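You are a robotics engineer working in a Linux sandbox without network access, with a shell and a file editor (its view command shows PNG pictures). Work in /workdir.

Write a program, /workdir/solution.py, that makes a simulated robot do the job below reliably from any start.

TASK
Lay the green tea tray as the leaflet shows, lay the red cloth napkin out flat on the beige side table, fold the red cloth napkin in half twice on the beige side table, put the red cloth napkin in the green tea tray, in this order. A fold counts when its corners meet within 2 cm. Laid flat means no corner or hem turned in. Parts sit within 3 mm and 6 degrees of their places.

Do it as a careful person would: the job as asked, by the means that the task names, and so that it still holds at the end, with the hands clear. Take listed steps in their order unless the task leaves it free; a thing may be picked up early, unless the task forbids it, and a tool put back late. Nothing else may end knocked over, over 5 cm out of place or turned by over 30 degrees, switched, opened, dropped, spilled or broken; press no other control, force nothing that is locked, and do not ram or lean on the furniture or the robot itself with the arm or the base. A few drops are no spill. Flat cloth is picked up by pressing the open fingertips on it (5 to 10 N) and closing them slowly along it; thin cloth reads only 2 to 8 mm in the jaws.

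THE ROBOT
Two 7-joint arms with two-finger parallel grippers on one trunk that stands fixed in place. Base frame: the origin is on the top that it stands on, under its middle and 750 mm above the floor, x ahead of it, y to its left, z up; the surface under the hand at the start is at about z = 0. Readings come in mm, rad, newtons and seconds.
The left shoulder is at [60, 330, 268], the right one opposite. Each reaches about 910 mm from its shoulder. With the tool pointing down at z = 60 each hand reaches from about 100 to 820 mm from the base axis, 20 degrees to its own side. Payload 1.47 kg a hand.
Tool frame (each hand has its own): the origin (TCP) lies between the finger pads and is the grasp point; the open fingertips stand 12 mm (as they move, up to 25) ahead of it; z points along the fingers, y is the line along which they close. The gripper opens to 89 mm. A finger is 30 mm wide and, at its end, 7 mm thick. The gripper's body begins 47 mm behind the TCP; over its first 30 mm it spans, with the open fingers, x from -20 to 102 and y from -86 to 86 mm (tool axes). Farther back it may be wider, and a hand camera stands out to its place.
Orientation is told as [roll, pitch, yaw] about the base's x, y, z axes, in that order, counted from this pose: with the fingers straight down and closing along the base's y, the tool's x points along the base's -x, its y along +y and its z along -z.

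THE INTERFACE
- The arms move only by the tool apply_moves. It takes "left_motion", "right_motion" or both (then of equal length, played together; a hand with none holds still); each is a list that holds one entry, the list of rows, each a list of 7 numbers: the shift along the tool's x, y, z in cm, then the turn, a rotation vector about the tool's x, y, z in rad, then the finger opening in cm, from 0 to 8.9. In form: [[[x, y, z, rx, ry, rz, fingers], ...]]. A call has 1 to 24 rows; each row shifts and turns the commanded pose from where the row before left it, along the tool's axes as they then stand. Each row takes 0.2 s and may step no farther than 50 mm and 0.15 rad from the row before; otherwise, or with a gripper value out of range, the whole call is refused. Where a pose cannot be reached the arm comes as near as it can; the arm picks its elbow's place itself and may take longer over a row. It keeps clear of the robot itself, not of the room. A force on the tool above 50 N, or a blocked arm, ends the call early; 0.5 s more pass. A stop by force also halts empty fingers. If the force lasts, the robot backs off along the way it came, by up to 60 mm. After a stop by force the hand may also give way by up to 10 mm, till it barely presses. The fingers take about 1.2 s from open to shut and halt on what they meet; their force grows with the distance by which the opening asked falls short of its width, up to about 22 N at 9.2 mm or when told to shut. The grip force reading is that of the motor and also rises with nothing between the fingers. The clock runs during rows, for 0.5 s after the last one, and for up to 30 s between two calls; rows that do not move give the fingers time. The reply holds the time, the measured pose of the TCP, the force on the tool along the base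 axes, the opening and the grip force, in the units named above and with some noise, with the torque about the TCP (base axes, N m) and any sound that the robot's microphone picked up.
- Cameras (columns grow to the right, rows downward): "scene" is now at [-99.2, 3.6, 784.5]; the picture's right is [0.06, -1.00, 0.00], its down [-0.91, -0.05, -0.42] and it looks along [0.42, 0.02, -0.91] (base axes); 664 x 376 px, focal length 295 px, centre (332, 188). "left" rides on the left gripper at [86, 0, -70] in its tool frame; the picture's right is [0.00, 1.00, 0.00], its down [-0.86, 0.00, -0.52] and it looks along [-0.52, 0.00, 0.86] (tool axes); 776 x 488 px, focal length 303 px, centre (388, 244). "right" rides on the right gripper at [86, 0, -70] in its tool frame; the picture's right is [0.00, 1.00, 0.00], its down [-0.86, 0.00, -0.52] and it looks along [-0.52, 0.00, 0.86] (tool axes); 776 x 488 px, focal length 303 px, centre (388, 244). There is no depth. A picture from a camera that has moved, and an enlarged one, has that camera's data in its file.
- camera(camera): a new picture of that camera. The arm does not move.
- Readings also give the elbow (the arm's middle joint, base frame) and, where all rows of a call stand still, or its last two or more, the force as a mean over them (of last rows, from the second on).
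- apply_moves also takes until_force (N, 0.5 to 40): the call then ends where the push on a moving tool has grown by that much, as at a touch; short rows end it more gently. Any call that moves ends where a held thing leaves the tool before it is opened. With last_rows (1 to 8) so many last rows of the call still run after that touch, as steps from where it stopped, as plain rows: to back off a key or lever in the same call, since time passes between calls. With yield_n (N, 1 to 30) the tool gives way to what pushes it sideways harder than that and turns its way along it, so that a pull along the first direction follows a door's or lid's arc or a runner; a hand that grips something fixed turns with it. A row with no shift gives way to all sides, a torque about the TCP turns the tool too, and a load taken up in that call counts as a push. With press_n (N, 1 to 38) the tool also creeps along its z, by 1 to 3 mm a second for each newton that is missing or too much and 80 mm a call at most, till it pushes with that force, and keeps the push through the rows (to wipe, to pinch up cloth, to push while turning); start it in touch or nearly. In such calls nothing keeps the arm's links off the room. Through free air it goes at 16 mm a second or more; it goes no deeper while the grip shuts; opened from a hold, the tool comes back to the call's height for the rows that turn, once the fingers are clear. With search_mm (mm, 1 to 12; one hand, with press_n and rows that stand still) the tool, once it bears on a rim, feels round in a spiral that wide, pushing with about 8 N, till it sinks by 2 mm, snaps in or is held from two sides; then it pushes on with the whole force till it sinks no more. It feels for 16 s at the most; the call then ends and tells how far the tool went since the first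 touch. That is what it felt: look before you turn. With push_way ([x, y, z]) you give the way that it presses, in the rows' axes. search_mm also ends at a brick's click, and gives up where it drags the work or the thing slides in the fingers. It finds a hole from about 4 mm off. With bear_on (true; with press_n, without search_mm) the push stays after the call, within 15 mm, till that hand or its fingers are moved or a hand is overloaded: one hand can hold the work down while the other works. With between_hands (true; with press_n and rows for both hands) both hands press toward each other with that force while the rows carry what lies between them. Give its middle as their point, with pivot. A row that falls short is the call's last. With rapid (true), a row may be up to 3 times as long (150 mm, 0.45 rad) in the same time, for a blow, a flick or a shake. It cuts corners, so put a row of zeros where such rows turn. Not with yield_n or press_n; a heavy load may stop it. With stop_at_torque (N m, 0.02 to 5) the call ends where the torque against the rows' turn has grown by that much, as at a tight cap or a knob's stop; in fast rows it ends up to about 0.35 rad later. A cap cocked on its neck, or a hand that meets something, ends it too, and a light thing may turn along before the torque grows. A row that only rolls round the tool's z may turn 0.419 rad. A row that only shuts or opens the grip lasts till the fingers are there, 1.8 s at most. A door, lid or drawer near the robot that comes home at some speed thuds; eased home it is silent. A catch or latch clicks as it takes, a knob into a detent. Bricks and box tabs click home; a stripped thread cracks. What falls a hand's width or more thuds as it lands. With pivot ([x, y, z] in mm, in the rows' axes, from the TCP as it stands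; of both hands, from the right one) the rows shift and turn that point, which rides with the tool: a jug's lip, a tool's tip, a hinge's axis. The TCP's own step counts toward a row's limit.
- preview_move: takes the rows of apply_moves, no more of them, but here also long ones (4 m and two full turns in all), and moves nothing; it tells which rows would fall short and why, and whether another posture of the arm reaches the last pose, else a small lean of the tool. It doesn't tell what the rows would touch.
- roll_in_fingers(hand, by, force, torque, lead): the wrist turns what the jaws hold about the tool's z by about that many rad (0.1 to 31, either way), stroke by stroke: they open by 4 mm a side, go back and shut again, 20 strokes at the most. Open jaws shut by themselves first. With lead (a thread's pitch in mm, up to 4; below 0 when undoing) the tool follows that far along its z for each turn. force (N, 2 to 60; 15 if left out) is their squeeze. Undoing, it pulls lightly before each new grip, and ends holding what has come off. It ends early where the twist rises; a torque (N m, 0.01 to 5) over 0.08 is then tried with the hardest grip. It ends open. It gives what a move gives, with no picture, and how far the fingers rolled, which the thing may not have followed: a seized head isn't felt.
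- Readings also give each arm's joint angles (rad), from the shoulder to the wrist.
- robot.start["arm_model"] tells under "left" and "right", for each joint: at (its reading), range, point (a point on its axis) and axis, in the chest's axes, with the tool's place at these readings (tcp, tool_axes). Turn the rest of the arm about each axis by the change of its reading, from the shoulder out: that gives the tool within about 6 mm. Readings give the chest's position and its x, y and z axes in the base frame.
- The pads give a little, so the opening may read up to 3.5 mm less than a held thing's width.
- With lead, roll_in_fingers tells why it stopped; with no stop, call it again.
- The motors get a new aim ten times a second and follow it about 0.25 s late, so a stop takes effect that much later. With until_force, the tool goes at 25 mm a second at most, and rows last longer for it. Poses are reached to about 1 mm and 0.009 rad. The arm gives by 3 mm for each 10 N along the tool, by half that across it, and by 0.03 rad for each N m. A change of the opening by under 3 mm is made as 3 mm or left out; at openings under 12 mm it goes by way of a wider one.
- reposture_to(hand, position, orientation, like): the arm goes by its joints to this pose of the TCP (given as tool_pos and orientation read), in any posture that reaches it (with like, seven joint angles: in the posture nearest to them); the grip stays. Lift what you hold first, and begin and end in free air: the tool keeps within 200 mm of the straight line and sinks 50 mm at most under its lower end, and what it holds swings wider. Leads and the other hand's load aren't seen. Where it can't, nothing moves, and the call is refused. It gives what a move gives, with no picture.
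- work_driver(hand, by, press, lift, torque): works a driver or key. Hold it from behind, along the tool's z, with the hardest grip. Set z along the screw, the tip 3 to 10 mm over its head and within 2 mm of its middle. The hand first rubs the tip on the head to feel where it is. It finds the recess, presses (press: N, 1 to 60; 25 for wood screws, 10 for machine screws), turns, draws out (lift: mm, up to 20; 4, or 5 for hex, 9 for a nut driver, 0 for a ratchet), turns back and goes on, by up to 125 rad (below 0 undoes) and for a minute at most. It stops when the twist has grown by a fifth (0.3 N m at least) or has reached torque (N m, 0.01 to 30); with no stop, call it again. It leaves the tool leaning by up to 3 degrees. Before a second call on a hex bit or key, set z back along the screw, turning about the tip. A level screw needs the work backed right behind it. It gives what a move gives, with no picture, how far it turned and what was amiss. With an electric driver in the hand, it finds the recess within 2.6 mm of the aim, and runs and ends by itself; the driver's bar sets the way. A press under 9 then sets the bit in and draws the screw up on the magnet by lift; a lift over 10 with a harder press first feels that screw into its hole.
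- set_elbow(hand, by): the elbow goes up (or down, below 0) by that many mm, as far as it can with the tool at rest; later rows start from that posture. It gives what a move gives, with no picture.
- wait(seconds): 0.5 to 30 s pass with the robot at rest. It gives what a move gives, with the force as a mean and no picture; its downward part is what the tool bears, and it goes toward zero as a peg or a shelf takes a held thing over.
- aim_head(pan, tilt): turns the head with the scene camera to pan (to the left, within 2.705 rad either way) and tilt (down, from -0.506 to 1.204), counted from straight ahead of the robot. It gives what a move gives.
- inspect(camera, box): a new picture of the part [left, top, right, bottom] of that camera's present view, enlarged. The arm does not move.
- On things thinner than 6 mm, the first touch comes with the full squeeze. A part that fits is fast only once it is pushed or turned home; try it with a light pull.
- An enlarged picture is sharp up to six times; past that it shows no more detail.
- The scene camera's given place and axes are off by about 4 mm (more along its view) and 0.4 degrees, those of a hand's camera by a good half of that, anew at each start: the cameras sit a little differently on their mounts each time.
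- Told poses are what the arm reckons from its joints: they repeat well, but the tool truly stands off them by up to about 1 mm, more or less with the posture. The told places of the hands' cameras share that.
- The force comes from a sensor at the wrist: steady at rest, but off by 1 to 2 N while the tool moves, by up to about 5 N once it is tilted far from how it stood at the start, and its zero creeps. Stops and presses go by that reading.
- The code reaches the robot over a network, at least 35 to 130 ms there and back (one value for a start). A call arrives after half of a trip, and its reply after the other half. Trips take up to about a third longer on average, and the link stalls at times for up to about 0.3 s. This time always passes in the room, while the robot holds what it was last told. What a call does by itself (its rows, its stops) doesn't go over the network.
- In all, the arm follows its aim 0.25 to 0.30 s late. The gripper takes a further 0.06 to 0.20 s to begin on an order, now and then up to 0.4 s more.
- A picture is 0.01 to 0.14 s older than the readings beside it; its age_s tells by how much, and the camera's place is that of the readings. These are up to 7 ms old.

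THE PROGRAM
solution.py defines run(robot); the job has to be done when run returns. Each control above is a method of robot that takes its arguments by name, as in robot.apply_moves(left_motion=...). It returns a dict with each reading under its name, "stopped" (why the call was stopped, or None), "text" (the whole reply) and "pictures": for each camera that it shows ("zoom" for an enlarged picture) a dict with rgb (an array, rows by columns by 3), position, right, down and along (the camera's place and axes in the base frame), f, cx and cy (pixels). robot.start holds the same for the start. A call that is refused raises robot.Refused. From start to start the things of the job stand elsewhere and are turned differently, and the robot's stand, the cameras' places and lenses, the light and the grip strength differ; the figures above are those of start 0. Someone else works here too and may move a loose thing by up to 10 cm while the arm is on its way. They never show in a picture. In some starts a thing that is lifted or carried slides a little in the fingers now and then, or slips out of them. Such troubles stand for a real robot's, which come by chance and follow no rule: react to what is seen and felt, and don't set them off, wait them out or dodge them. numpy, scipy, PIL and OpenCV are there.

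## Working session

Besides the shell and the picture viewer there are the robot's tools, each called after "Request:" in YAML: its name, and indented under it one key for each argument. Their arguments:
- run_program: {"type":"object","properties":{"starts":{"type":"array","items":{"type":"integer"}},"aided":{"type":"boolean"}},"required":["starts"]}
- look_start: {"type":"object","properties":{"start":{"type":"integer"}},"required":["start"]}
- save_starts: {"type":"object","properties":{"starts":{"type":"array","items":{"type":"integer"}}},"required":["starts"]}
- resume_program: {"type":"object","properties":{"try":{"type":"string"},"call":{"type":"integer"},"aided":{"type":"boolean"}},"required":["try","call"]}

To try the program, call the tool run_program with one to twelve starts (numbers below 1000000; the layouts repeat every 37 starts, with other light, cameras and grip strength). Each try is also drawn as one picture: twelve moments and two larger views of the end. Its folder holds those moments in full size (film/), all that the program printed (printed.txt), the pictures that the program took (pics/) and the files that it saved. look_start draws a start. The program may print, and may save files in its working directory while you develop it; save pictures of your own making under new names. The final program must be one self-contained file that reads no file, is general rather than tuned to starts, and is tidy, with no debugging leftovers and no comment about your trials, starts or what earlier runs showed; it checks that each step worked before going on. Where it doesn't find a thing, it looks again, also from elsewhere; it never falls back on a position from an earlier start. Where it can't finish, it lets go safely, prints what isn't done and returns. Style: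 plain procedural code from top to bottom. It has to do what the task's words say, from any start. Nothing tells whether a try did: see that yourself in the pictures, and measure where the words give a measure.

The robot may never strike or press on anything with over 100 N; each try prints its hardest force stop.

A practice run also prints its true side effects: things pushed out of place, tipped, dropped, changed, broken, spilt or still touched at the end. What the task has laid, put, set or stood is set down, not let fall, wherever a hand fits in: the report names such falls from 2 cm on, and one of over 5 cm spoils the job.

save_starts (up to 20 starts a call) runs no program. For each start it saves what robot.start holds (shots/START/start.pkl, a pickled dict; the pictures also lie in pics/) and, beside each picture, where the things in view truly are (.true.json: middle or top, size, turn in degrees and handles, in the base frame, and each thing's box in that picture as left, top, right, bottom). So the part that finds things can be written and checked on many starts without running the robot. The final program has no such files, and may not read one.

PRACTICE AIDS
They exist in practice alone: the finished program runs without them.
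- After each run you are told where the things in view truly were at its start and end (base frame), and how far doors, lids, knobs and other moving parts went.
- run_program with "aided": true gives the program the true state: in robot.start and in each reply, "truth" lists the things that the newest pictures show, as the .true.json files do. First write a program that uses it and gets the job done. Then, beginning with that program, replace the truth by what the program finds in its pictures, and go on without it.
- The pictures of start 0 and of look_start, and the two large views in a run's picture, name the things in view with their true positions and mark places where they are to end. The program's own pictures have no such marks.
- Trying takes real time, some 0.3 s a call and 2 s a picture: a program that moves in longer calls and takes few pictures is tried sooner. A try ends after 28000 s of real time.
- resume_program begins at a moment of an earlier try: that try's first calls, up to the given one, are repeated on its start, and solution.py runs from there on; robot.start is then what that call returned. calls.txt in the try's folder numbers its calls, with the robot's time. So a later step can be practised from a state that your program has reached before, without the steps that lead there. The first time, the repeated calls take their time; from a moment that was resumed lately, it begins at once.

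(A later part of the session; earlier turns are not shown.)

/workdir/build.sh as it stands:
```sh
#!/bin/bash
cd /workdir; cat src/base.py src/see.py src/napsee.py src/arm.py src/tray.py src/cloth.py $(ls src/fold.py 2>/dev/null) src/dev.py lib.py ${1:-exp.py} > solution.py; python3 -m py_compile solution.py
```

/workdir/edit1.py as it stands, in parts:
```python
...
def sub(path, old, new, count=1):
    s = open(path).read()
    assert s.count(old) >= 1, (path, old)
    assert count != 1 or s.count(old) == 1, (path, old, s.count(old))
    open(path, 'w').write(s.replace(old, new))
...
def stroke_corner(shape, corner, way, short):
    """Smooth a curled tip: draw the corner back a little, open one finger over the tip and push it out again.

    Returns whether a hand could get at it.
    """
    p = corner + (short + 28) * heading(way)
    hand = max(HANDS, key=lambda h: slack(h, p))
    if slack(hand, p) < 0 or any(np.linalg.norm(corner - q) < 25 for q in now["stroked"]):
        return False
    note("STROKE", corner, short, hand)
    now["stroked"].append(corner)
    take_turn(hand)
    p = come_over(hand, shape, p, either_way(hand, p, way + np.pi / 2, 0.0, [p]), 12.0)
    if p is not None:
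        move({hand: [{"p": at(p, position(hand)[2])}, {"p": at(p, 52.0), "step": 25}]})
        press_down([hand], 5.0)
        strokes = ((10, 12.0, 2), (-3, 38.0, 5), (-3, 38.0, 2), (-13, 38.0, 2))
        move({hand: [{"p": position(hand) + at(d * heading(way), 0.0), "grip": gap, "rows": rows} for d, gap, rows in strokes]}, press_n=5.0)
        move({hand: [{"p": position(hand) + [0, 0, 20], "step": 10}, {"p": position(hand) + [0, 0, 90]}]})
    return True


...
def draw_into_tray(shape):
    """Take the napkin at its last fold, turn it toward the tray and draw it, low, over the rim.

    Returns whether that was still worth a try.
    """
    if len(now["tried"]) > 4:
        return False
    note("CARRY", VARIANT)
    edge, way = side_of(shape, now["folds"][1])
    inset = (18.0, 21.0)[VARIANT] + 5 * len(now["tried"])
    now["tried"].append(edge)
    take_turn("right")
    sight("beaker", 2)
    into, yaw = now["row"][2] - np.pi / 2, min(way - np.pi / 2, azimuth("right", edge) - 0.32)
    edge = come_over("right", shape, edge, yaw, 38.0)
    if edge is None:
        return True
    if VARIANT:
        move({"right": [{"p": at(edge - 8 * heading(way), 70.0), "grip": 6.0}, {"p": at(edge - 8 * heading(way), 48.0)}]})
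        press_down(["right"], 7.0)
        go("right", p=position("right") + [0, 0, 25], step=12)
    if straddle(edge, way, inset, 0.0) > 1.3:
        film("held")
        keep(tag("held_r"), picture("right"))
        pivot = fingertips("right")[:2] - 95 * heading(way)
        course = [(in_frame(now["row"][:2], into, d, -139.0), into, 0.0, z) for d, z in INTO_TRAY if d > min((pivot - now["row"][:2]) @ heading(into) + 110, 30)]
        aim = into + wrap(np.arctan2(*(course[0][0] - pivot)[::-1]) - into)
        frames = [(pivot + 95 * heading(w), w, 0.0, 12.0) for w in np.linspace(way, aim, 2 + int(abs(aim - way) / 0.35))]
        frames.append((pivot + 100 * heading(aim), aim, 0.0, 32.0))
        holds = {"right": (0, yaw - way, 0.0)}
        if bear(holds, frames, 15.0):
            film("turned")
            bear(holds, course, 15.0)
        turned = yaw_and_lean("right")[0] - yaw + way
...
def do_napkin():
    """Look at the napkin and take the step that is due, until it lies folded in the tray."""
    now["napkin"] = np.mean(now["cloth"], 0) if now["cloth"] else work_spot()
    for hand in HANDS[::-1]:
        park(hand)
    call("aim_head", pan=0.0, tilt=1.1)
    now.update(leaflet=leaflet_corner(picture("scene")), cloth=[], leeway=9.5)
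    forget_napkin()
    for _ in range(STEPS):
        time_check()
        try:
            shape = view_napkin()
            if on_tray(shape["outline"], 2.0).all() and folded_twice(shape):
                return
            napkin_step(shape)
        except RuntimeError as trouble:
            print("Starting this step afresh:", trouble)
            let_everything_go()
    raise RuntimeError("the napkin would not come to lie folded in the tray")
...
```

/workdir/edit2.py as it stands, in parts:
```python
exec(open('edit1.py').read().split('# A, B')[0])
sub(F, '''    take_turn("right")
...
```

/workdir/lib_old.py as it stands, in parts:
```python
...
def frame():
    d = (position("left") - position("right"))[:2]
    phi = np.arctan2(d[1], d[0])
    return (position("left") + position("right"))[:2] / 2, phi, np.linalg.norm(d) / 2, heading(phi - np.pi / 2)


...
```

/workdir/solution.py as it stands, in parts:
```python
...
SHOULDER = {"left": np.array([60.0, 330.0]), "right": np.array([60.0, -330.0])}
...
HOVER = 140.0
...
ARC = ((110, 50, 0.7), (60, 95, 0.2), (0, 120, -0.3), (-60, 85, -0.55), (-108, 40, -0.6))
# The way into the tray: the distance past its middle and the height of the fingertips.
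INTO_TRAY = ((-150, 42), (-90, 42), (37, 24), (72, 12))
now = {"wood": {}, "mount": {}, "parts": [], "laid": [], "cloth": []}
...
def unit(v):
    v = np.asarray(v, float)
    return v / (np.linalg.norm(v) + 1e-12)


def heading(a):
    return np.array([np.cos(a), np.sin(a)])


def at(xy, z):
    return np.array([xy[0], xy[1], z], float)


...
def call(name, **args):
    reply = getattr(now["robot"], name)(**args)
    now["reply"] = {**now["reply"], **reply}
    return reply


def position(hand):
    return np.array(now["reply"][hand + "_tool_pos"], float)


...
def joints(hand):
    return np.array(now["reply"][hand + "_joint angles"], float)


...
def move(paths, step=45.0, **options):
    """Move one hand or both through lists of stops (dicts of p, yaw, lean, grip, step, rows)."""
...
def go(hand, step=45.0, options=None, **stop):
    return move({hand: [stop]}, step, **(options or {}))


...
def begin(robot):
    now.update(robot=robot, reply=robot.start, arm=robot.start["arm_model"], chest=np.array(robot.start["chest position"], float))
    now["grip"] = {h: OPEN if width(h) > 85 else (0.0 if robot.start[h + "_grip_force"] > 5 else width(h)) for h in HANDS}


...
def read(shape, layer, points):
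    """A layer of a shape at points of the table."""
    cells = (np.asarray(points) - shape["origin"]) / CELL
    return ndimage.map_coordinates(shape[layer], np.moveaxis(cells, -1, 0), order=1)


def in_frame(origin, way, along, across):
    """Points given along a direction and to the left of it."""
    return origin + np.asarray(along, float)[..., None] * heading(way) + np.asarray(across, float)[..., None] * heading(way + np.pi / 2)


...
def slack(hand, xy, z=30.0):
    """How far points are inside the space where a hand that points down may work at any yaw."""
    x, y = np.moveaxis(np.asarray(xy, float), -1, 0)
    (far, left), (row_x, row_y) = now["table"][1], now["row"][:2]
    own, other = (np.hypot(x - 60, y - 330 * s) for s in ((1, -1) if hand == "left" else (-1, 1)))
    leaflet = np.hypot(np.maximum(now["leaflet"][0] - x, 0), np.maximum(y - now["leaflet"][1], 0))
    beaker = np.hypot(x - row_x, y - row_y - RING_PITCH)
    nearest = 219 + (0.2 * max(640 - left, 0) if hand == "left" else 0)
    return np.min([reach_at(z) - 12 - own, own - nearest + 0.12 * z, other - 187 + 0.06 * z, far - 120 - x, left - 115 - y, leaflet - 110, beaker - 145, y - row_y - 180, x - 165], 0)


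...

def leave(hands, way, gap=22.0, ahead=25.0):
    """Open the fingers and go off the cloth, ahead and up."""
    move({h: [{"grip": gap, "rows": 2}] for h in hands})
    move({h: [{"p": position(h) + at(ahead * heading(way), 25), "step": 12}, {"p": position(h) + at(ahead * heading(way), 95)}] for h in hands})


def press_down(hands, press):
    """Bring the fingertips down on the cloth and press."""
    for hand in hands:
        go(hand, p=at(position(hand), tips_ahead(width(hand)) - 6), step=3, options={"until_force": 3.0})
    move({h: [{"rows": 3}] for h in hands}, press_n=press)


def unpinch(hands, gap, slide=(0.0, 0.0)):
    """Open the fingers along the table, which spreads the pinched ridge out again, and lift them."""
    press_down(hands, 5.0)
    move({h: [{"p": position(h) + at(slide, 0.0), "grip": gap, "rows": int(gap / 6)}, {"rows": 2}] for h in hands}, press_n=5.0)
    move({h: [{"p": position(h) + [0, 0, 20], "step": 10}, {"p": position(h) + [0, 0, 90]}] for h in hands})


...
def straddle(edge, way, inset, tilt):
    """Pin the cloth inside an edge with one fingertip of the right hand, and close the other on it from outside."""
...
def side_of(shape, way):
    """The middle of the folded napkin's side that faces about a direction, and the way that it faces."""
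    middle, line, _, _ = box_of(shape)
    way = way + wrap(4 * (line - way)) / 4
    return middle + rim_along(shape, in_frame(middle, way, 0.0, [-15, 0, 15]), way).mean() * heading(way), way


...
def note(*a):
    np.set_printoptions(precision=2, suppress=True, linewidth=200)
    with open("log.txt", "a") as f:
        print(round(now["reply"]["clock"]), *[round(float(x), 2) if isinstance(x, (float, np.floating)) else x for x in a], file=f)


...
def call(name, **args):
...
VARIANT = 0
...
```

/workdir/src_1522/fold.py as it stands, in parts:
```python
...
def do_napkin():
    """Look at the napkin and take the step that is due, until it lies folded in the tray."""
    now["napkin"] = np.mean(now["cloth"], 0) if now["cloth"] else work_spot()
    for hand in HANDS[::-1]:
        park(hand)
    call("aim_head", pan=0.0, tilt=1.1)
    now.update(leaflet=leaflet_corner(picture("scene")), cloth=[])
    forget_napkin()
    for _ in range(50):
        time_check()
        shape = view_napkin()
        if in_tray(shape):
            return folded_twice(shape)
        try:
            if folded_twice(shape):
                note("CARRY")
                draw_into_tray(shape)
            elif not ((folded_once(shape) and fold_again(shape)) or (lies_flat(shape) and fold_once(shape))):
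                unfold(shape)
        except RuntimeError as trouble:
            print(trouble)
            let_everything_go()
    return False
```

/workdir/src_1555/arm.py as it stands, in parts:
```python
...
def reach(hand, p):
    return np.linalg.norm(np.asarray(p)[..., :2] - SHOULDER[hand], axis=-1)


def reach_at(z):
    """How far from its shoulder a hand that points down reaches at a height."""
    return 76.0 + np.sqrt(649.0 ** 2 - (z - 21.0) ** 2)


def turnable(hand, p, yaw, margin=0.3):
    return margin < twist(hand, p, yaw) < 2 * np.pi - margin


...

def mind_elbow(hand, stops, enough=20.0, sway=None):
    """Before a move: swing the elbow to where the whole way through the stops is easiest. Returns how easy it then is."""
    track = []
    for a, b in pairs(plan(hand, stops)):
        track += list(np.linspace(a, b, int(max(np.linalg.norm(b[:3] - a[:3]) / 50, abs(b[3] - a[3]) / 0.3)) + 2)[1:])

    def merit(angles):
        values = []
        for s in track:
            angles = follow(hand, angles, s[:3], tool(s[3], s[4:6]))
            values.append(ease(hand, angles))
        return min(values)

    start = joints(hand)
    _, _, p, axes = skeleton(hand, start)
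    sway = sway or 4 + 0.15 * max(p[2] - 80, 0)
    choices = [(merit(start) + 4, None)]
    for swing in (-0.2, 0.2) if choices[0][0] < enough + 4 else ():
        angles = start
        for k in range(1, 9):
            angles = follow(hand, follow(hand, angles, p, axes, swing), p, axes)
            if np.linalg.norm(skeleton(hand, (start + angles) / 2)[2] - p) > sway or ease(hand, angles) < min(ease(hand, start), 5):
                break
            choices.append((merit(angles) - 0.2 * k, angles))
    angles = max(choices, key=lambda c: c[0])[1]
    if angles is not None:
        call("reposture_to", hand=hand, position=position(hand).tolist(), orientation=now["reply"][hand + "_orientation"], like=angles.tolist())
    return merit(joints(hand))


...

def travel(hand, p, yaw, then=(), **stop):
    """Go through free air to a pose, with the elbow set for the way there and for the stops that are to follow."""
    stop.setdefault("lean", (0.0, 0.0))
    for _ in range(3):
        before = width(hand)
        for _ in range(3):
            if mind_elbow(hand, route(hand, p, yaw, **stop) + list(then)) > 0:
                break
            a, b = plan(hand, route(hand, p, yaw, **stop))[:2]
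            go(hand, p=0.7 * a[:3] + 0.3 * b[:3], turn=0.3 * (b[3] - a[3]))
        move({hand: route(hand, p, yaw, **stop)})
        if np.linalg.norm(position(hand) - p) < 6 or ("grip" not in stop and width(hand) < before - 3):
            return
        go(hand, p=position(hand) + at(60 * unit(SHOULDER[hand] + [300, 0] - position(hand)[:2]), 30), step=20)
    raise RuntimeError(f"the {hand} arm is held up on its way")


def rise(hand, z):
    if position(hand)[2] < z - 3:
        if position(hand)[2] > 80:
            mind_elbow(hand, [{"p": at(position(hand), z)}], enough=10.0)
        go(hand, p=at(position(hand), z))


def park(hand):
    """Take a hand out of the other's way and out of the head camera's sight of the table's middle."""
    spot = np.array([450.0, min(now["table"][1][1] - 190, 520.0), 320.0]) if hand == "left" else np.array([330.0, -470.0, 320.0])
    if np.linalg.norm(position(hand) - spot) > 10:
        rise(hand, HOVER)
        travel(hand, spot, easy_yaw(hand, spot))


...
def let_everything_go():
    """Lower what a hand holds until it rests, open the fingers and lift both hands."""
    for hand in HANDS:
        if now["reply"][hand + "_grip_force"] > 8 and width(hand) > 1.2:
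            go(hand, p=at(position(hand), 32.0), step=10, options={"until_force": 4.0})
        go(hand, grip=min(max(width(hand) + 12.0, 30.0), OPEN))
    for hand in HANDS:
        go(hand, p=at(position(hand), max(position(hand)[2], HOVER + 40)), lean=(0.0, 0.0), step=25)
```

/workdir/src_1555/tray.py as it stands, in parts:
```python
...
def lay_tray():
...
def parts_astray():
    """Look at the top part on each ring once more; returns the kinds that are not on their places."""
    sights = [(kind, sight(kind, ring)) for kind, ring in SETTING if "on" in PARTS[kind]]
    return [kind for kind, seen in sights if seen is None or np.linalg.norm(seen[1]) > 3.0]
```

```bash
cd /workdir && cat src/see.py src/napsee.py; grep -n "other arm" runs/077_start19/log.txt | head -3 | cut -c1-250
```

```text
# ---------------------------------------------------------------- pictures

def tones(pic):
    """Brightness, redness and yellowness as logarithms, so that shade changes only the first."""
    if "tones" not in pic:
        r, g, b = np.moveaxis(np.log(cv2.GaussianBlur(pic["rgb"].astype(np.float32), (0, 0), 0.7) + 6.0), -1, 0)
        pic["tones"] = np.dstack([(r + g + b) / 3, r - g, g - b])
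    return pic["tones"]


def sample(pic, points, image=None):
    """The picture's values at points in space, and whether each of them is in view."""
    image = tones(pic) if image is None else image
    uv = project(pic, points).astype(np.float32) - 0.5
    seen = (uv[..., 0] > 0) & (uv[..., 1] > 0) & (uv[..., 0] < image.shape[1] - 1) & (uv[..., 1] < image.shape[0] - 1)
    flat = uv if uv.ndim == 3 else uv.reshape(1, -1, 2)
    values = cv2.remap(image, flat[..., 0], flat[..., 1], cv2.INTER_LINEAR, borderMode=cv2.BORDER_REPLICATE)
    return values.reshape(uv.shape[:-1] + image.shape[2:]), seen


def mesh(lo, hi, cell, z):
    x, y = np.meshgrid(np.arange(lo[0], hi[0], cell), np.arange(lo[1], hi[1], cell), indexing="ij")
    return np.dstack([x, y, np.full_like(x, z)])


def hoops(centre, radii, count=48, axes=np.eye(3)):
    """Points on circles round a centre, as an array of radii by angles by 3."""
    a = np.arange(count) * 2 * np.pi / count
    out = np.outer(np.cos(a), axes[:, 0]) + np.outer(np.sin(a), axes[:, 1])
    return np.asarray(centre, float) + np.asarray(radii, float)[:, None, None] * out


def roundness(pic, grid, cell, radius):
    """For each cell of a level grid, how well the picture's edges form a circle round it."""
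    values, seen = sample(pic, grid)
    values = cv2.GaussianBlur(values * np.float32([1, 2.5, 1.5]), (0, 0), 0.7)
    slope = (cv2.Sobel(values, -1, 0, 1) + 1j * cv2.Sobel(values, -1, 1, 0)) / (8 * cell)
    field = (slope ** 2).sum(-1) / ((abs(slope) ** 2).sum(-1) + 0.02 ** 2) * seen
    n = int(radius / cell) + 3
    offset = (np.arange(-n, n + 1)[:, None] + 1j * np.arange(-n, n + 1)) * cell
    weight = np.exp(-0.5 * ((abs(offset) - radius) / cell) ** 2)
    kernel = weight / weight.sum() * np.exp(2j * np.angle(offset))
    return sum(cv2.filter2D(part(field).astype(np.float32), -1, part(kernel), borderType=cv2.BORDER_CONSTANT) for part in (np.real, np.imag))


def peaks(score, floor, reach):
    top = (score == ndimage.maximum_filter(score, reach)) & (score > floor)
    return sorted(map(tuple, np.argwhere(top)), key=lambda i: -score[i])


def wood_tone(pic):
    """Redness and yellowness of the table in this camera; all other colours are judged against it."""
    values, seen = sample(pic, mesh((100, -250), (650, 480), 8.0, 0.0))
    known = now["wood"].get(pic["camera"])
    centre, spread = (np.array([0.08, 0.28]), np.array([0.17, 0.18])) if known is None else (known, np.array([0.05, 0.07]))
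    for _ in range(4):
        near = seen & (abs(values[..., 1:] - centre) < spread).all(-1) & (values[..., 0] > 4.2) & (values[..., 0] < 5.45)
        if near.sum() < 400:
            break
        centre, spread = np.median(values[near][:, 1:], 0), np.array([0.06, 0.08])
        now["wood"][pic["camera"]] = centre
    return centre


def tints(pic):
    """Brightness, and redness and yellowness beyond those of the table."""
    if "tints" not in pic:
        pic["tints"] = (tones(pic) - [0.0, *wood_tone(pic)]).astype(np.float32)
    return pic["tints"]


def rim_profiles(pic, centre, axes, rims):
    """Along short spokes across a thing's rims: the points, and how clear an edge lies at each (0 to 1)."""
    if "soft" not in pic:
        pic["soft"] = cv2.GaussianBlur(pic["rgb"].astype(np.float32), (0, 0), 0.7)
    points = np.hstack([hoops(centre + axes[:, 2] * height, radius + SPOKE, 72, axes) for radius, height in rims])
    values, seen = sample(pic, points, pic["soft"])
    slope = ndimage.gaussian_filter1d(np.linalg.norm(np.gradient(values, SPOKE, axis=0), axis=-1), 1.5, axis=0)
    crest = (slope == ndimage.maximum_filter1d(slope, 7, axis=0)) & seen.all(0)
    crest[[0, -1]] = False
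    return points, crest * slope ** 2 / (slope ** 2 + 10.0 ** 2 + 0.1 * slope.max(0) ** 2)


def rim_edges(pic, centre, axes, rims, window):
    """Pixels of the edges close to a thing's rims, each with its rim's radius and height."""
    points, clear = rim_profiles(pic, centre, axes, rims)
    merit = clear * np.exp(-0.5 * (SPOKE / window) ** 2)[:, None]
    best, spoke = merit.argmax(0), np.arange(merit.shape[1])
    return np.hstack([project(pic, points[best, spoke]), np.repeat(rims, 72, axis=0)])[merit[best, spoke] > 0.1]


def rim_misfit(pic, edges, centre, axes):
    d = rays(pic, edges[:, :2]) @ axes
    origin = (pic["position"] - centre) @ axes
    hit = origin[:2] + d[:, :2] * ((edges[:, 3] - origin[2]) / d[:, 2])[:, None]
    return np.linalg.norm(hit, axis=1) - edges[:, 2]


def fit_rims(pic, rims, centre, axes=np.eye(3)):
    """The foot of a round thing that is within 4 mm of centre, and the share of its rims that was seen."""
    _, clear = rim_profiles(pic, centre, axes, rims)
    clear = ndimage.gaussian_filter1d(clear, 3.0, axis=0)
    shifts = mesh((-4, -4), (4.1, 4.1), 0.25, 0.0).reshape(-1, 3)
    along = shifts @ np.tile(hoops(np.zeros(3), [1.0], 72)[0], (len(rims), 1)).T
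    index = np.rint(np.interp(along, SPOKE, np.arange(len(SPOKE)))).astype(int)
    centre = centre + axes @ shifts[clear[index, np.arange(clear.shape[1])].sum(1).argmax()]
    edges = rim_edges(pic, centre, axes, rims, 0.6)
    if len(edges) < 15:
        return centre, 0.0
    fit = least_squares(lambda q: rim_misfit(pic, edges, centre + axes[:, :2] @ q, axes), np.zeros(2), loss="cauchy", f_scale=0.3)
    return centre + axes[:, :2] @ fit.x, (abs(fit.fun) < 0.45).sum() / clear.shape[1]


def looks_like(pic, kind, foot):
    """Whether the colours on a round shape are those of this kind of part."""
    top = foot + [0, 0, PARTS[kind]["rims"][0][1]]
    (_, red, yellow), (_, rim_red, rim_yellow) = (np.median(sample(pic, hoops(top, radii), tints(pic))[0].reshape(-1, 3), 0) for radii in ([5, 9, 13], [25, 26]))
    if kind == "holder":
        return 0.11 < red < 0.35 and -0.03 < yellow < 0.3 and 0.1 < rim_red < 0.3
    if kind == "lid":
        return yellow > 0.38 and red < 0.3
    if kind == "pot":
        wall_yellow = np.percentile(sample(pic, hoops(top, [23]), tints(pic))[0][..., 2], 75)
        return red < 0.0 and yellow < 0.0 and (rim_yellow > 0.03 or wall_yellow > 0.25)
    return red < -0.02 and yellow < -0.04 and -0.22 < rim_red < -0.02 and rim_yellow < -0.05


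def find_parts(pic, kinds, lo, hi, z=0.0):
    """The upright parts whose feet are at height z within an area, best first."""
    found = []
    for kind in kinds:
        rims = PARTS[kind]["rims"]
        grid = mesh(np.asarray(lo) - 36, np.asarray(hi) + 36, 1.5, z + rims[0][1])
        score = np.mean([roundness(pic, grid, 1.5, r) for r, _ in rims], 0)
        found += [(score[c], kind, grid[c]) for c in peaks(score, 0.5, 21)[:12] if looks_like(pic, kind, at(grid[c], z))]
    parts, sights = [], []
    for score, kind, top in sorted(found, key=lambda f: -f[0]):
        if all(np.linalg.norm(on_plane(pic, pixel, top[2]) - top) > 25 for pixel in sights):
            sights.append(project(pic, top))
            parts.append({"kind": kind, "foot": fit_rims(pic, PARTS[kind]["rims"], at(top, z))[0], "score": score})
    return parts


def find_near(pic, kind, foot, span):
    """The foot of an upright part that is known to stand within a span of a point, or None."""
    rims = PARTS[kind]["rims"]
    grid = mesh(foot[:2] - span - 36, foot[:2] + span + 36, 1.5, foot[2] + rims[0][1])
    score = np.mean([roundness(pic, grid, 1.5, r) for r, _ in rims], 0)
    best = peaks(score * (np.linalg.norm(grid[..., :2] - foot[:2], axis=-1) < span), 0.6, 21)
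    return fit_rims(pic, rims, at(grid[best[0]], foot[2]))[0] if best else None


def disc(radius):
    n = int(radius)
    return (np.hypot(*np.mgrid[-n:n + 1, -n:n + 1]) <= radius + 0.3).astype(np.uint8)


def blobs(mask):
    """The connected patches of a mask, largest first."""
    labels, count = ndimage.label(mask)
    sizes = np.bincount(labels.ravel(), minlength=count + 1)[1:]
    return [labels == i + 1 for i in np.argsort(-sizes)[:6]]


def is_wood(values):
    return (abs(values[..., 1]) < 0.06) & (values[..., 2] > -0.085) & (values[..., 2] < 0.2)


def table_and_tray(pic):
    """From a wide view: the table's least and greatest x and y, and about where the tray is (None if unseen)."""
    grid = mesh((-200, -900), (1000, 950), 5.0, 0.0)
    values, seen = sample(pic, grid, tints(pic))
    red, yellow = values[..., 1], values[..., 2]
    top = blobs(cv2.morphologyEx((seen & is_wood(values)).astype(np.uint8), cv2.MORPH_OPEN, disc(3)))
    if not top:
        return None, None
    lo, hi = np.percentile(grid[top[0]][:, :2], [0.2, 99.8], axis=0)
    green = seen & (red < -0.2) & (yellow > -0.55) & (yellow < 0.0) & (grid[..., 0] < hi[0] - 40) & (grid[..., 1] < hi[1] - 40)
    trays = [b for b in blobs(cv2.morphologyEx(green.astype(np.uint8), cv2.MORPH_OPEN, disc(10))) if 800 < b.sum() < 5000]
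    return (lo, hi), (np.percentile(grid[trays[0]][:, :2], [1, 99], axis=0).mean(0) if trays else None)


def leaflet_corner(pic):
    """The left end of the foot of the leaflet, which stands behind the tray."""
    far, left = now["table"][1]
    grid = mesh((far - 165, left - 830), (far - 135, left - 560), 5.0, 15.0)
    covered = ~is_wood(sample(pic, grid, tints(pic))[0])
    return np.array([far - 165, max(grid[0, covered.mean(0) > 0.5, 1], default=left - 630) + 10])


def ring_feet(row):
    """The three rings' middles, right to left, for a row given as x, y and the way that the tray's far end points."""
    return [at(row[:2] + k * RING_PITCH * heading(row[2] + np.pi / 2), TRAY_FLOOR) for k in (-1, 0, 1)]


def find_rings(pic, near):
    """The row of three gold rings within 250 mm of a point, or None."""
    grid = mesh(near - 250, near + 250, 1.5, TRAY_FLOOR)
    score = roundness(pic, grid, 1.5, 35.6)
    spots = [fit_rims(pic, RING, grid[c])[0][:2] for c in peaks(score, 0.42, 21)[:10]]
    for middle in spots:
        for left in spots:
            if abs(np.linalg.norm(left - middle) - RING_PITCH) < 6 and left[1] > middle[1]:
                if any(np.linalg.norm(2 * middle - left - right) < 8 for right in spots):
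                    return np.array([*middle, np.arctan2(*(left - middle)[::-1]) - np.pi / 2])
    return None


def remounted(pic, mount):
    """The picture with its camera shifted and turned, in its own axes, by a small correction."""
    axes = np.column_stack([pic["right"], pic["down"], pic["along"]])
    right, down, along = (axes @ rot(mount[3:])).T
    return {**pic, "position": pic["position"] + axes @ mount[:3], "right": right, "down": down, "along": along}


def calibrate(views, rows):
    """The camera's correction and the row of rings that make several views of the rings agree, and the misfit."""
    def misfit(q, edges):
        feet = ring_feet(q[6:])
        errors = [rim_misfit(remounted(pic, q[:6]), e, feet[k], np.eye(3)) for pic, k, e in edges]
        return np.concatenate(errors + [q[:6] / [5, 5, 5, 0.008, 0.008, 0.008]])

    q = np.r_[np.zeros(6), np.mean(rows, 0)]
    for _ in range(3):
        edges = []
        for pic, row in zip(views, rows):
            seen = remounted(pic, q[:6])
            edges += [(pic, k, rim_edges(seen, fit_rims(seen, RING, foot)[0], np.eye(3), RING, 0.6)) for k, foot in enumerate(ring_feet(row))]
        q = least_squares(misfit, q, args=(edges,), loss="soft_l1", f_scale=0.3, x_scale=[1, 1, 1, 0.005, 0.005, 0.005, 1, 1, 0.01]).x
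        rows = [q[6:]] * len(views)
    return q[:6], q[6:], np.median(abs(misfit(q, edges)))


# ---------------------------------------------------------------- seeing the napkin

def cloth_layers(pic, grid):
    """Redness, yellowness and sight of each cell of a level grid; what the dark fingers cover counts as unseen."""
    values, seen = sample(pic, grid, tints(pic))
    fingers = (values[..., 0] < 4.0) & (values[..., 1] < 0.3) & (values[..., 1] > -0.2)
    fingers = cv2.morphologyEx(fingers.astype(np.uint8), cv2.MORPH_OPEN, disc(4))
    return values[..., 1], values[..., 2], seen & ~cv2.dilate(fingers, disc(4)).astype(bool)


def shape_of(grid, red, yellow, seen):
    """The napkin on a grid: its patch, stripes, outline, middle and share of its full area. None if it is not there."""
    strong = seen & (red > 0.5)
    if strong.sum() * CELL ** 2 < 1500:
        return None
    patch = cv2.morphologyEx((seen & (red > 0.48 * np.percentile(red[strong], 70))).astype(np.uint8), cv2.MORPH_CLOSE, disc(4))
    patch = ndimage.binary_fill_holes(blobs(cv2.morphologyEx(patch, cv2.MORPH_OPEN, disc(1)))[0])
    plain, bright = np.percentile(yellow[patch], [40, 96])
    border = max(cv2.findContours(patch.astype(np.uint8), cv2.RETR_EXTERNAL, cv2.CHAIN_APPROX_NONE)[0], key=len)[:, 0, ::-1]
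    hidden = ~ndimage.binary_erosion(seen, disc(3))[tuple(border.T)]
    return {"origin": grid[0, 0, :2], "patch": patch.astype(np.float32), "stripes": np.clip((yellow - plain) / (bright - plain), 0, 1) * patch,
            "outline": grid[tuple(border.T)][:, :2], "hidden": hidden, "middle": grid[patch][:, :2].mean(0), "share": patch.sum() * (CELL / SIDE) ** 2}


def read(shape, layer, points):
    """A layer of a shape at points of the table."""
    cells = (np.asarray(points) - shape["origin"]) / CELL
    return ndimage.map_coordinates(shape[layer], np.moveaxis(cells, -1, 0), order=1)


def in_frame(origin, way, along, across):
    """Points given along a direction and to the left of it."""
    return origin + np.asarray(along, float)[..., None] * heading(way) + np.asarray(across, float)[..., None] * heading(way + np.pi / 2)


def squareness(shape, tip, way):
    """How much a tip looks like a corner that lies flat: a right angle with its two stripes at their distance (0 to 1)."""
    best, run, shifts = 0.0, np.arange(10.0, 62.0, 4.0), np.arange(-4.0, 4.1, 2.0)[:, None]
    for turn in (-0.12, -0.06, 0.0, 0.06, 0.12):
        edge = way + turn - np.pi / 4
        stripes = min(read(shape, "stripes", in_frame(tip, edge, *uv)).mean(-1).max() for uv in ((MARGIN + shifts, run), (run, MARGIN + shifts)))
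        inside, outside = (read(shape, "patch", [in_frame(tip, edge, run, d), in_frame(tip, edge, d, run)]).mean() for d in (5.0, -6.0))
        best = max(best, min(stripes / 0.6, 1.0) * inside * (1 - outside))
    return best


def tips_of(shape):
    """The outline's tips, each with its place, the way into the cloth, its angle and how much it is a flat corner."""
    outline, angles = shape["outline"], np.arange(72) * np.pi / 36
    spokes = heading(angles).T
    cover = np.mean([read(shape, "patch", outline[:, None] + r * spokes) for r in (14.0, 24.0, 34.0)], 0)
    opening = cover.mean(1) * 2 * np.pi
    tips = []
    for i in np.argsort(opening):
        if opening[i] < 2.35 and not shape["hidden"][i] and all(np.linalg.norm(outline[i] - t["p"]) > 40 for t in tips):
            way = np.arctan2(*(cover[i] @ spokes)[::-1])
            near = outline[np.linalg.norm(outline - outline[i], axis=1) < 6]
            p = near[np.argsort(near @ heading(way))[:3]].mean(0) - 2 * heading(way)
            tips.append({"p": p, "way": way, "angle": opening[i], "square": squareness(shape, p, way)})
    return tips


def find_stripe(shape, start, way, span=22.0, swing=0.3):
    """The stripe that runs into the cloth near a point of its rim: where it meets the rim, and its direction. Or None."""
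    shifts, run = np.arange(-span, span + 0.1, 0.5), np.arange(8.0, 80.0, 2.0)
    turns = np.arange(-swing, swing + 0.01, 0.02)
    score = np.array([read(shape, "stripes", in_frame(start, way + t, run, shifts[:, None])).mean(1) for t in turns])
    t, s = np.unravel_index(ndimage.gaussian_filter(score, (1, 2)).argmax(), score.shape)
    way, steps = way + turns[t], np.arange(-30.0, 30.0, 0.5)
    start = in_frame(start, way, 0.0, shifts[s])
    covered = read(shape, "patch", in_frame(start, way, steps[:, None], [-12, -8, 8, 12])).mean(1)
    if score[t, s] < 0.5 or covered[0] > 0.3 or covered[-1] < 0.7:
        return None
    return in_frame(start, way, 30.0 - 0.5 * covered.sum(), 0.0), way


def box_of(shape):
    """The rectangle that fits the outline: its middle, the direction of its long side, its sides and how full it is."""
    centre, sides, angle = cv2.minAreaRect(shape["outline"].astype(np.float32))
    way = np.radians(angle) + (np.pi / 2 if sides[1] > sides[0] else 0.0)
    return np.array(centre), way, np.array(sorted(sides)[::-1]), shape["share"] * SIDE ** 2 / np.prod(sides)


def weave_at(shape, p):
    """The direction of the stripes round a point, up to quarter turns."""
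    slopes = np.gradient(ndimage.gaussian_filter(read(shape, "stripes", mesh(p - 39, p + 39, CELL, 0.0)[..., :2]), 1.0))
    slope = slopes[0] + 1j * slopes[1]
    return np.angle(np.sum(slope ** 4 / (abs(slope) ** 2 + 1e-9))) / 4


def rim_of(shape):
    """The outline in steps of 3 mm: points, the ways into the cloth, and how far it strays from a straight line there."""
    closed = ndimage.gaussian_filter1d(shape["outline"], 2.0, axis=0, mode="wrap")
    run = np.r_[0, np.cumsum(np.linalg.norm(np.diff(closed, axis=0), axis=1))]
    points = np.column_stack([np.interp(np.arange(0, run[-1], 3.0), run, c) for c in closed.T])
    near = np.stack([np.roll(points, -k, 0) for k in range(-7, 8)], 1)
    ways = np.arctan2(*(near[:, -3:].mean(1) - near[:, :3].mean(1)).T[::-1]) + np.pi / 2
    if read(shape, "patch", points + 6 * heading(ways).T).mean() < 0.5:
        points, near, ways = points[::-1], near[::-1], ways[::-1] + np.pi
    return points, ways, np.ptp((near * heading(ways).T[:, None]).sum(-1), axis=1)


def hems_of(shape):
    """The stretches of the outline that are hems, known by the stripe that runs beside them; each as points and ways in."""
    points, ways, stray = rim_of(shape)
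    depths, along = np.arange(6.0, 62.0, 1.5), np.arange(-22.0, 23.0, 4.0)
    found = np.zeros(len(points), bool)
    for i in np.flatnonzero(stray < 5.0):
        lines = np.max([read(shape, "stripes", in_frame(points[i], ways[i], depths[:, None] + t * along, along)).mean(1) for t in (-0.08, 0, 0.08)], 0)
        found[i] = lines.max() > 0.5 and abs(depths[lines.argmax()] - MARGIN) < 7.5 and lines[depths < 33].max() < 0.45
    first = np.argmax(stray)
    points, ways, found = (np.roll(v, -first, 0) for v in (points, ways, found))
    hems = []
    for i in np.flatnonzero(found):
        if hems and i - hems[-1][-1] < 22 and abs(wrap(ways[i] - ways[hems[-1][-1]])) < 0.5:
            hems[-1].append(i)
        else:
            hems.append([i])
    return [{"points": points[h], "ways": ways[h]} for h in hems if len(h) > 4 and len(h) > 0.5 * (h[-1] - h[0])]


def rim_along(shape, points, way):
    """How far the cloth reaches from each of some points in a direction."""
    steps = np.arange(0.0, 200.0, 0.5)
    return 0.5 * read(shape, "patch", np.asarray(points)[:, None] + steps[:, None] * heading(way)).sum(1)


def top_corner(shape, corner, ways):
    """Where the uppermost layer's corner lies, by its two hem stripes, near a corner whose sides face two ways."""
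    lines = []
    for out, other in (ways, ways[::-1]):
        shifts, run, turns = np.arange(-30.0, 12.0, 0.5), np.arange(-32.0, 33.0, 2.0), np.arange(-0.24, 0.25, 0.02)
        start = corner - MARGIN * heading(out) - 50 * heading(other)
        score = np.array([read(shape, "stripes", in_frame(start, out + t, shifts[:, None], run)).mean(1) for t in turns])
        t, s = np.unravel_index(ndimage.gaussian_filter(score, (1, 2)).argmax(), score.shape)
        normal = heading(out + turns[t])
        lines.append([*normal, start @ normal + shifts[s] + MARGIN])
    lines = np.array(lines)
    return np.linalg.solve(lines[:, :2], lines[:, 2])


def corner_of(shape, ways):
    """Where the two sides of a square shape meet that face these ways."""
    middle = box_of(shape)[0]
    corner = middle
    for out, other in (ways, ways[::-1]):
        starts = in_frame(middle, other, rim_along(shape, [middle], other) - [50.0, 35.0, 20.0], 0.0)
        corner = corner + rim_along(shape, starts, out).max() * heading(out)
    return corner
83:594 TEXT apply_moves ['right hand out of reach, approached as far as the arm can: row 1 (row 1: the arm would meet the other arm; short by 6.0 mm and 0.0 rad)']
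```

```bash
cd /workdir && cp -r src src_1640 && cat > edit9.py <<'E'
exec(open('edit1.py').read().split('# A, B')[0])
A = 'src/arm.py'
# carry
sub(F, '''    note("CARRY", VARIANT)
    edge, way = side_of(shape, now["folds"][1])
    inset = (18.0, 21.0)[VARIANT] + 5 * len(now["tried"])
''', '''    note("CARRY")
    edge, way = side_of(shape, now["folds"][1])
    aside, inset = FOLD_GRIPS[len(now["tried"])]
    edge = in_frame(edge, way, 0.0, aside)
''')
sub(F, '    if len(now["tried"]) > 4:\n        return False\n', '    if len(now["tried"]) >= len(FOLD_GRIPS):\n        return False\n')
sub(F, 'into, d, -139.0), into', 'into, d, min(aside, 0.0) - 139.0), into')
sub(F, '''    if VARIANT:
        move({"right": [{"p": at(edge - 8 * heading(way), 70.0), "grip": 6.0}, {"p": at(edge - 8 * heading(way), 48.0)}]})
        press_down(["right"], 7.0)
        go("right", p=position("right") + [0, 0, 25], step=12)
''', '')
sub(F, 'if straddle(edge, way, inset, 0.0) > 1.3:', 'if straddle(edge, way, inset, 0.0) > 1.3:')
sub(B, '''# The way into the tray:''', '''# Where to take the last fold, try by try: how far beside its middle, and how far in from it.
FOLD_GRIPS = ((0.0, 18.0), (-27.0, 18.0), (24.0, 19.0), (-12.0, 23.0), (8.0, 28.0))
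# The way into the tray:''')
# arms that get stuck
sub(A, '''def turnable(''', '''def in_the_clear(hand, xy, z):
    """The point near xy, at a height, where the arm is not stretched and its camera is off the other shoulder."""
    own, other = SHOULDER[hand], SHOULDER[hand] * [1, -1]
    xy = other + unit(xy[:2] - other) * max(np.linalg.norm(xy[:2] - other), 220.0)
    return at(own + unit(xy - own) * min(reach(hand, xy), reach_at(z) - 24), z)


def turnable(''')
sub(A, '''def travel(hand''', '''def back_off(hand):
    """Free an arm that is held up: bend an elbow that stands straight, or else draw the hand toward the open."""
    here, angles = position(hand), joints(hand)
    if angles[3] < 0.35:
        angles[3] = 1.1
        if repose(hand, here + at(90 * unit(SHOULDER[hand] - here[:2]), 30), angles):
            return
    under_shoulder = np.linalg.norm(here[:2] - SHOULDER[hand] * [1, -1]) < 215 and 90 < here[2] < 250
    go(hand, p=here + at(60 * unit(SHOULDER[hand] + [300, 0] - here[:2]), -30 if under_shoulder else 30), step=20)


def travel(hand''')
sub(A, '''        go(hand, p=position(hand) + at(60 * unit(SHOULDER[hand] + [300, 0] - position(hand)[:2]), 30), step=20)
''', '''        back_off(hand)
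''')
sub(A, '''def mind_elbow(''', '''def repose(hand, p, angles):
    """Go by the joints to a point, with the hand turned as it is, in a posture like the given one. Returns whether it could."""
    try:
        call("reposture_to", hand=hand, position=p.tolist(), orientation=now["reply"][hand + "_orientation"], like=angles.tolist())
    except now["robot"].Refused:
        return False
    return True


def mind_elbow(''')
sub(A, '''        call("reposture_to", hand=hand, position=position(hand).tolist(), orientation=now["reply"][hand + "_orientation"], like=angles.tolist())
''', '''        repose(hand, position(hand), angles)
''')
sub(A, '''    if position(hand)[2] < z - 3:
        if position(hand)[2] > 80:
            mind_elbow(hand, [{"p": at(position(hand), z)}], enough=10.0)
        go(hand, p=at(position(hand), z))
''', '''    if position(hand)[2] < z - 3:
        top = in_the_clear(hand, position(hand), z)
        if position(hand)[2] > 80:
            mind_elbow(hand, [{"p": top}], enough=10.0)
        go(hand, p=top)
''')
sub(A, '''        go(hand, p=at(position(hand), max(position(hand)[2], HOVER + 40)), lean=(0.0, 0.0), step=25)''',
 '''        go(hand, p=in_the_clear(hand, position(hand), max(position(hand)[2], HOVER + 40)), lean=(0.0, 0.0), step=25)''')
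sub(C, '''def leave(hands, way, gap=22.0, ahead=25.0):
    """Open the fingers and go off the cloth, ahead and up."""
    move({h: [{"grip": gap, "rows": 2}] for h in hands})
    move({h: [{"p": position(h) + at(ahead * heading(way), 25), "step": 12}, {"p": position(h) + at(ahead * heading(way), 95)}] for h in hands})
''', '''def lift_off(hands, first, step):
    """Take open fingers off the cloth, slowly by a first shift and then up into free air."""
    spots = {h: position(h) + first for h in hands}
    move({h: [{"p": p, "step": step}, {"p": in_the_clear(h, p, p[2] + 70)}] for h, p in spots.items()})


def leave(hands, way, gap=22.0, ahead=25.0):
    """Open the fingers and go off the cloth, ahead and up."""
    move({h: [{"grip": gap, "rows": 2}] for h in hands})
    lift_off(hands, at(ahead * heading(way), 25), 12)
''')
sub(C, '''    move({h: [{"p": position(h) + [0, 0, 20], "step": 10}, {"p": position(h) + [0, 0, 90]}] for h in hands})
''', '''    lift_off(hands, [0, 0, 20], 10)
''')
sub(C, '''        move({hand: [{"p": position(hand) + [0, 0, 20], "step": 10}, {"p": position(hand) + [0, 0, 90]}]})
''', '''        lift_off([hand], [0, 0, 20], 10)
''')
sub(C, 'other - 187 + 0.06 * z', 'other - 190 + 0.06 * z')
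sub(F, '''        except RuntimeError as trouble:''', '''        except (RuntimeError, now["robot"].Refused) as trouble:''')
E
python3 edit9.py && cat > src/main.py <<'E'


# ---------------------------------------------------------------- the job

def run(robot):
    begin(robot)
    undone = ["laying the tray", "laying the napkin flat, folding it twice and putting it in the tray"]
    try:
        lay_tray()
        undone.pop(0)
        do_napkin()
        undone = [f"the {kind} is no longer on its place" for kind in parts_astray()]
        park("right")
    except (RuntimeError, robot.Refused) as trouble:
        print("Stopping:", trouble)
        let_everything_go()
    print("Not done: " + "; ".join(undone) if undone else "The tray is laid and the folded napkin lies in it.")
E
cat > final.py <<'E'
import re, ast
parts = [open(f'src/{n}.py').read().strip('\n') for n in 'base see napsee arm tray cloth fold main'.split()]
text = '\n\n\n'.join(parts) + '\n'
lines = [l for l in text.split('\n') if not re.match(r'\s*(note|keep|film|leaves|saw|check|time_check)\(', l) and 'dev_lane' not in l and l != 'import time']
head = '''"""Lay the tea tray, then lay the napkin flat, fold it twice and put it in the tray.

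Lengths are in mm and angles in rad, in the base frame. A "way" is a level direction. All that is known about the
room comes from the cameras and the readings, and is kept in the dict `now`.
"""
'''
text = head + '\n'.join(lines)
open('solution.py', 'w').write(text)
tree = ast.parse(text)
names = [n.id for n in ast.walk(tree) if isinstance(n, ast.Name) and isinstance(n.ctx, ast.Load)]
for n in tree.body:
    if isinstance(n, ast.FunctionDef):
        if n.name not in names and n.name != 'run': print('unused function', n.name)
        loads = {m.id for m in ast.walk(n) if isinstance(m, ast.Name) and isinstance(m.ctx, ast.Load)}
        for m in ast.walk(n):
            if isinstance(m, ast.Name) and isinstance(m.ctx, ast.Store) and m.id not in loads and m.id != '_': print('unused local', n.name, m.id)
        for a in n.args.args:
            if a.arg not in loads: print('unused arg', n.name, a.arg)
    if isinstance(n, ast.Assign) and n.targets[0].id not in names: print('unused constant', n.targets[0].id)
import builtins
defined = set(dir(builtins)) | {n.id for n in ast.walk(tree) if isinstance(n, ast.Name) and isinstance(n.ctx, ast.Store)} | {n.name for n in ast.walk(tree) if isinstance(n, (ast.FunctionDef, ast.ExceptHandler)) and n.name} | {a.arg for n in ast.walk(tree) if isinstance(n, ast.arguments) for a in n.args + [x for x in (n.vararg, n.kwarg) if x]} | {(a.asname or a.name) for n in ast.walk(tree) if isinstance(n, (ast.Import, ast.ImportFrom)) for a in n.names}
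print('undefined', set(names) - defined, len(text.split('\n')), 'lines')
E
python3 final.py; python3 -m pyflakes solution.py 2>&1 | head; grep -n "rise(" src/tray.py; cat mock.py | head -70; cat t31.py
```

```text
unused function force
unused arg rows_for hand
unused function zoom
unused arg rate_spread hems
undefined set() 1992 lines
python3.13: No module named pyflakes
23:    rise("right", 170.0)
84:        rise(hand, HOVER)
136:    rise(hand, HOVER)
273:    rise("right", seat(kind, ring)[2] + PARTS[kind]["sink"] + 15 + offset[2])
import sys, pickle, glob, os, numpy as np
os.makedirs('/tmp/mock', exist_ok=True)
src = open('/workdir/solution.py').read()
G = {}
exec(compile(src, 'solution.py', 'exec'), G)
globals().update({k: v for k, v in G.items() if not k.startswith('__')})
import re
if 'ARM' not in G: exec(re.search(r'^ARM = .*$', open('/workdir/src/dev.py').read(), re.M).group(0))
class Mock:
    class Refused(Exception): pass
    def __init__(s, layers=1.9):
        s.q = {h: np.array(ARM[h]['at']) for h in HANDS}; s.w = {h: 89.0 for h in HANDS}; s.t = 0; s.layers = layers; s.log = []
        now.update(arm=ARM, chest=np.array([0, 0, 268.]))
        s.pose = {h: skeleton(h, s.q[h])[2:] for h in HANDS}
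        s.start = s.reply()
    def reply(s, stopped=None):
        r = {'clock': s.t, 'stopped': stopped, 'text': ''}
        for h in HANDS:
            p, A = s.pose[h]
            r.update({h + '_tool_pos': list(p), h + '_orientation': list(Rotation.from_matrix(A @ DOWN).as_euler('xyz')), h + '_gripper_width': max(s.w[h], s.layers), h + '_grip_force': 22.0,
                      h + '_wrist_force': [0, 0, 0], h + '_joint angles': list(s.q[h]), h + '_elbow': list(skeleton(h, s.q[h])[0][3])})
        return r
    def apply_moves(s, left_motion=None, right_motion=None, until_force=None, press_n=None, push_way=None):
        ms = {h: m[0] for h, m in (('left', left_motion), ('right', right_motion)) if m}
        for k in range(len(next(iter(ms.values())))):
            for h, rows in ms.items():
                row = np.array(rows[k]); p, A = s.pose[h]
                assert np.linalg.norm(row[:3]) <= 5.001 and np.linalg.norm(row[3:6]) <= 0.1501 and 0 <= row[6] <= 8.9001, row
                p, A = p + A @ row[:3] * 10, A @ rot(row[3:6]); p[2] = max(p[2], 25.0 * -A[2, 2])
                for _ in range(3): s.q[h] = follow(h, s.q[h], p, A)
                s.pose[h] = p, A; s.w[h] = row[6] * 10
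            s.t += 0.2; s.log.append({h: (s.q[h].copy(), s.pose[h][0].copy(), s.w[h]) for h in HANDS})
            if until_force == 2.5 and k == 1: break
        s.t += 0.5
        return s.reply()
    def reposture_to(s, hand, position, orientation, like=None):
        s.q[hand] = np.array(like); s.pose[hand] = np.array(position), Rotation.from_euler('xyz', orientation).as_matrix() @ DOWN; s.t += 1.3
        return s.reply()
def setup(tray, layers=1.9):
    m = Mock(layers)
    now.update(robot=m, reply=m.start, grip={h: OPEN for h in HANDS}, parts=[], cloth=[], folds=[], creases=[], held=[], tried=[], stroked=[], leeway=9.5)
    now['table'] = np.array([tray[0] - 415.0, tray[1] - 260]), np.array([tray[0] + 362.0, tray[1] + 915])
    now['row'] = np.array([tray[0] + 107.5, tray[1], 0.0])
    now['laid'] = []; now['leaflet'] = np.array([tray[0] + 197., tray[1] + (185 if tray[1] > -300 else 280)])
    now['laid'] = [{'kind': k, 'ring': r, 'foot': seat(k, r), 'off': np.zeros(2)} for k, r in SETTING]
    for h, p in (('right', [330, -470, 320.]), ('left', [400, 200, 400.])):
        go(h, p=at(position(h), 300.)); travel(h, np.array(p), azimuth(h, p) + np.pi)
    m.log.clear(); m.t = 0
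    return m
for n in ('keep', 'film', 'leaves', 'saw', 'note'): G[n] = lambda *a, **k: None
G['picture'] = lambda c: None
G['mind_tray'] = lambda: G['sight']('beaker', 2) if os.environ.get('SIGHT') else None
G['sight'] = lambda k, r: travel('right', at(seat(k, r) - 45 * tool(ring_yaw(r))[:, 0], HOVER + 15), ring_yaw(r))
def use(shape):
    def hover(hand, xy, yaw, gap):
        rise(hand, 110.0); travel(hand, at(xy, 120.0), yaw, then=[{'p': at(xy, 27.0)}], grip=gap); return shape
    G['hover'] = hover
def load_shape(f):
    sh = pickle.load(open(f, 'rb'))['shape']; return {**sh, 'patch': sh['patch'].astype('f'), 'stripes': sh['stripes'].astype('f')}
exec(re.search(r'def balls.*?(?=def lean_to)', open('/workdir/kin2.py').read(), re.S).group(0))
def audit(m):
    gap = wall = lim = 1e9
    for s in m.log[::2]:
        a, b = balls('left', s['left'][0], s['left'][2]), balls('right', s['right'][0], s['right'][2])
        D = np.linalg.norm(a[:, None, :3] - b[None, :, :3], axis=-1) - a[:, None, 3] - b[None, :, 3]
        if D.min() < gap:
            i, j = np.unravel_index(D.argmin(), D.shape); gap = D.min(); where = f" L{s['left'][1].round()} R{s['right'][1].round()} {a[i].round()} {b[j].round()}"
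        pts, piv, _, _ = skeleton('left', s['left'][0]); wall = min(wall, now['table'][1][1] - (pts[3][1] + 78 * piv[3][1] + 48))
        for h in HANDS:
            r = np.array(ARM[h]['range']); lim = min(lim, (s[h][0] - r[:, 0]).min(), (r[:, 1] - s[h][0]).min())
exec(open('/workdir/mock.py').read())
def rect(mid,way,a,b):
    grid=mesh(mid-260,mid+260,CELL,2.0); d=grid[...,:2]-mid; u,v=d@heading(way),d@heading(way+np.pi/2)
    red=((abs(u)<a)&(abs(v)<b))*1.0; st=sum((abs(w+h-47-55*k)<2.5)*1.0 for w,h in ((u,a+1),(v,b+1)) for k in range(5))
    return shape_of(grid,red,np.clip(st,0,1)*red,np.ones(red.shape,bool))
lanes=[]
fl=G['find_lane']
def f2(*a,**k):
    r=fl(*a,**k); lanes.append((r,now['dev_lane'])); return r
G['find_lane']=f2
def look(mid):
    park('right'); travel('left',at(mid,400.),azimuth('left',mid)+np.pi); m.log.clear(); m.t=0
def leaflet_gap():
    L=obstacles(); L=L[L[:,3]<500]; best=1e9
    for s in m.log[::2]:
        for h in HANDS:
            b=balls(h,s[h][0],s[h][2]); 
            if b[:,2].min()>300: continue
            dz=np.maximum(b[:,None,2]-L[None,:,3],0); D=np.hypot(np.maximum(np.linalg.norm(b[:,None,:2]-L[None,:,:2],axis=-1)-L[None,:,2],0),dz)-b[:,None,3]
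            D[:,(L[:,2]==70)]=1e9
            if D.min()<best: best=D.min(); i,j=np.unravel_index(D.argmin(),D.shape); w=(h[0],b[i].round().astype(int).tolist(),L[j].round().astype(int).tolist())
    return f'things {best:.0f}'+(str(w) if best<12 else '')
for tray in [(x,y) for x in (322,372) for y in (-434,-384,-334,-284,-234,-184)]:
    m=setup(tray,2.2); mid,way=work_spot(),0.1
    out=''
    for k in range(0):
        sh=rect(mid,way,156,156); use(sh); look(mid); unfold(sh); l,dv=lanes[-1]; mid,way=l[0]-144*heading(l[1]),l[1]
        out+=f" hem {mid.round()} {way:.2f} {l[2][0][0]:.0f} free {dv[0]:.0f} sides {[int(line_room(mid,way+k*np.pi/2,144.,119.)) for k in range(4)]} {audit(m)} |"
    print(tray,out)
    sh=rect(mid,way,156,156); use(sh); look(mid); assert lies_flat(sh); ok=fold_once(sh); l,dv=lanes[-1]
    mid,way=l[0]-65*heading(l[1]),l[1]
    print('   fold1',ok,mid.round(),round(way,2),round(l[2][0][0]),'free %.0f lies %.0f'%dv[:2],'room %.0f'%strip_room(mid,way+np.pi/2),audit(m),leaflet_gap())
    sh=rect(mid,way,76,158); use(sh); look(mid); assert folded_once(sh); ok=fold_again(sh); print('   fold2',ok,audit(m),leaflet_gap())
    mid=now['napkin']; sh=rect(mid,way,78,79); use(sh); look(mid); assert folded_twice(sh); draw_into_tray(sh); print('   carry',(now['napkin']-tray).round(),np.round(now['folds'],2),audit(m),leaflet_gap())
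```

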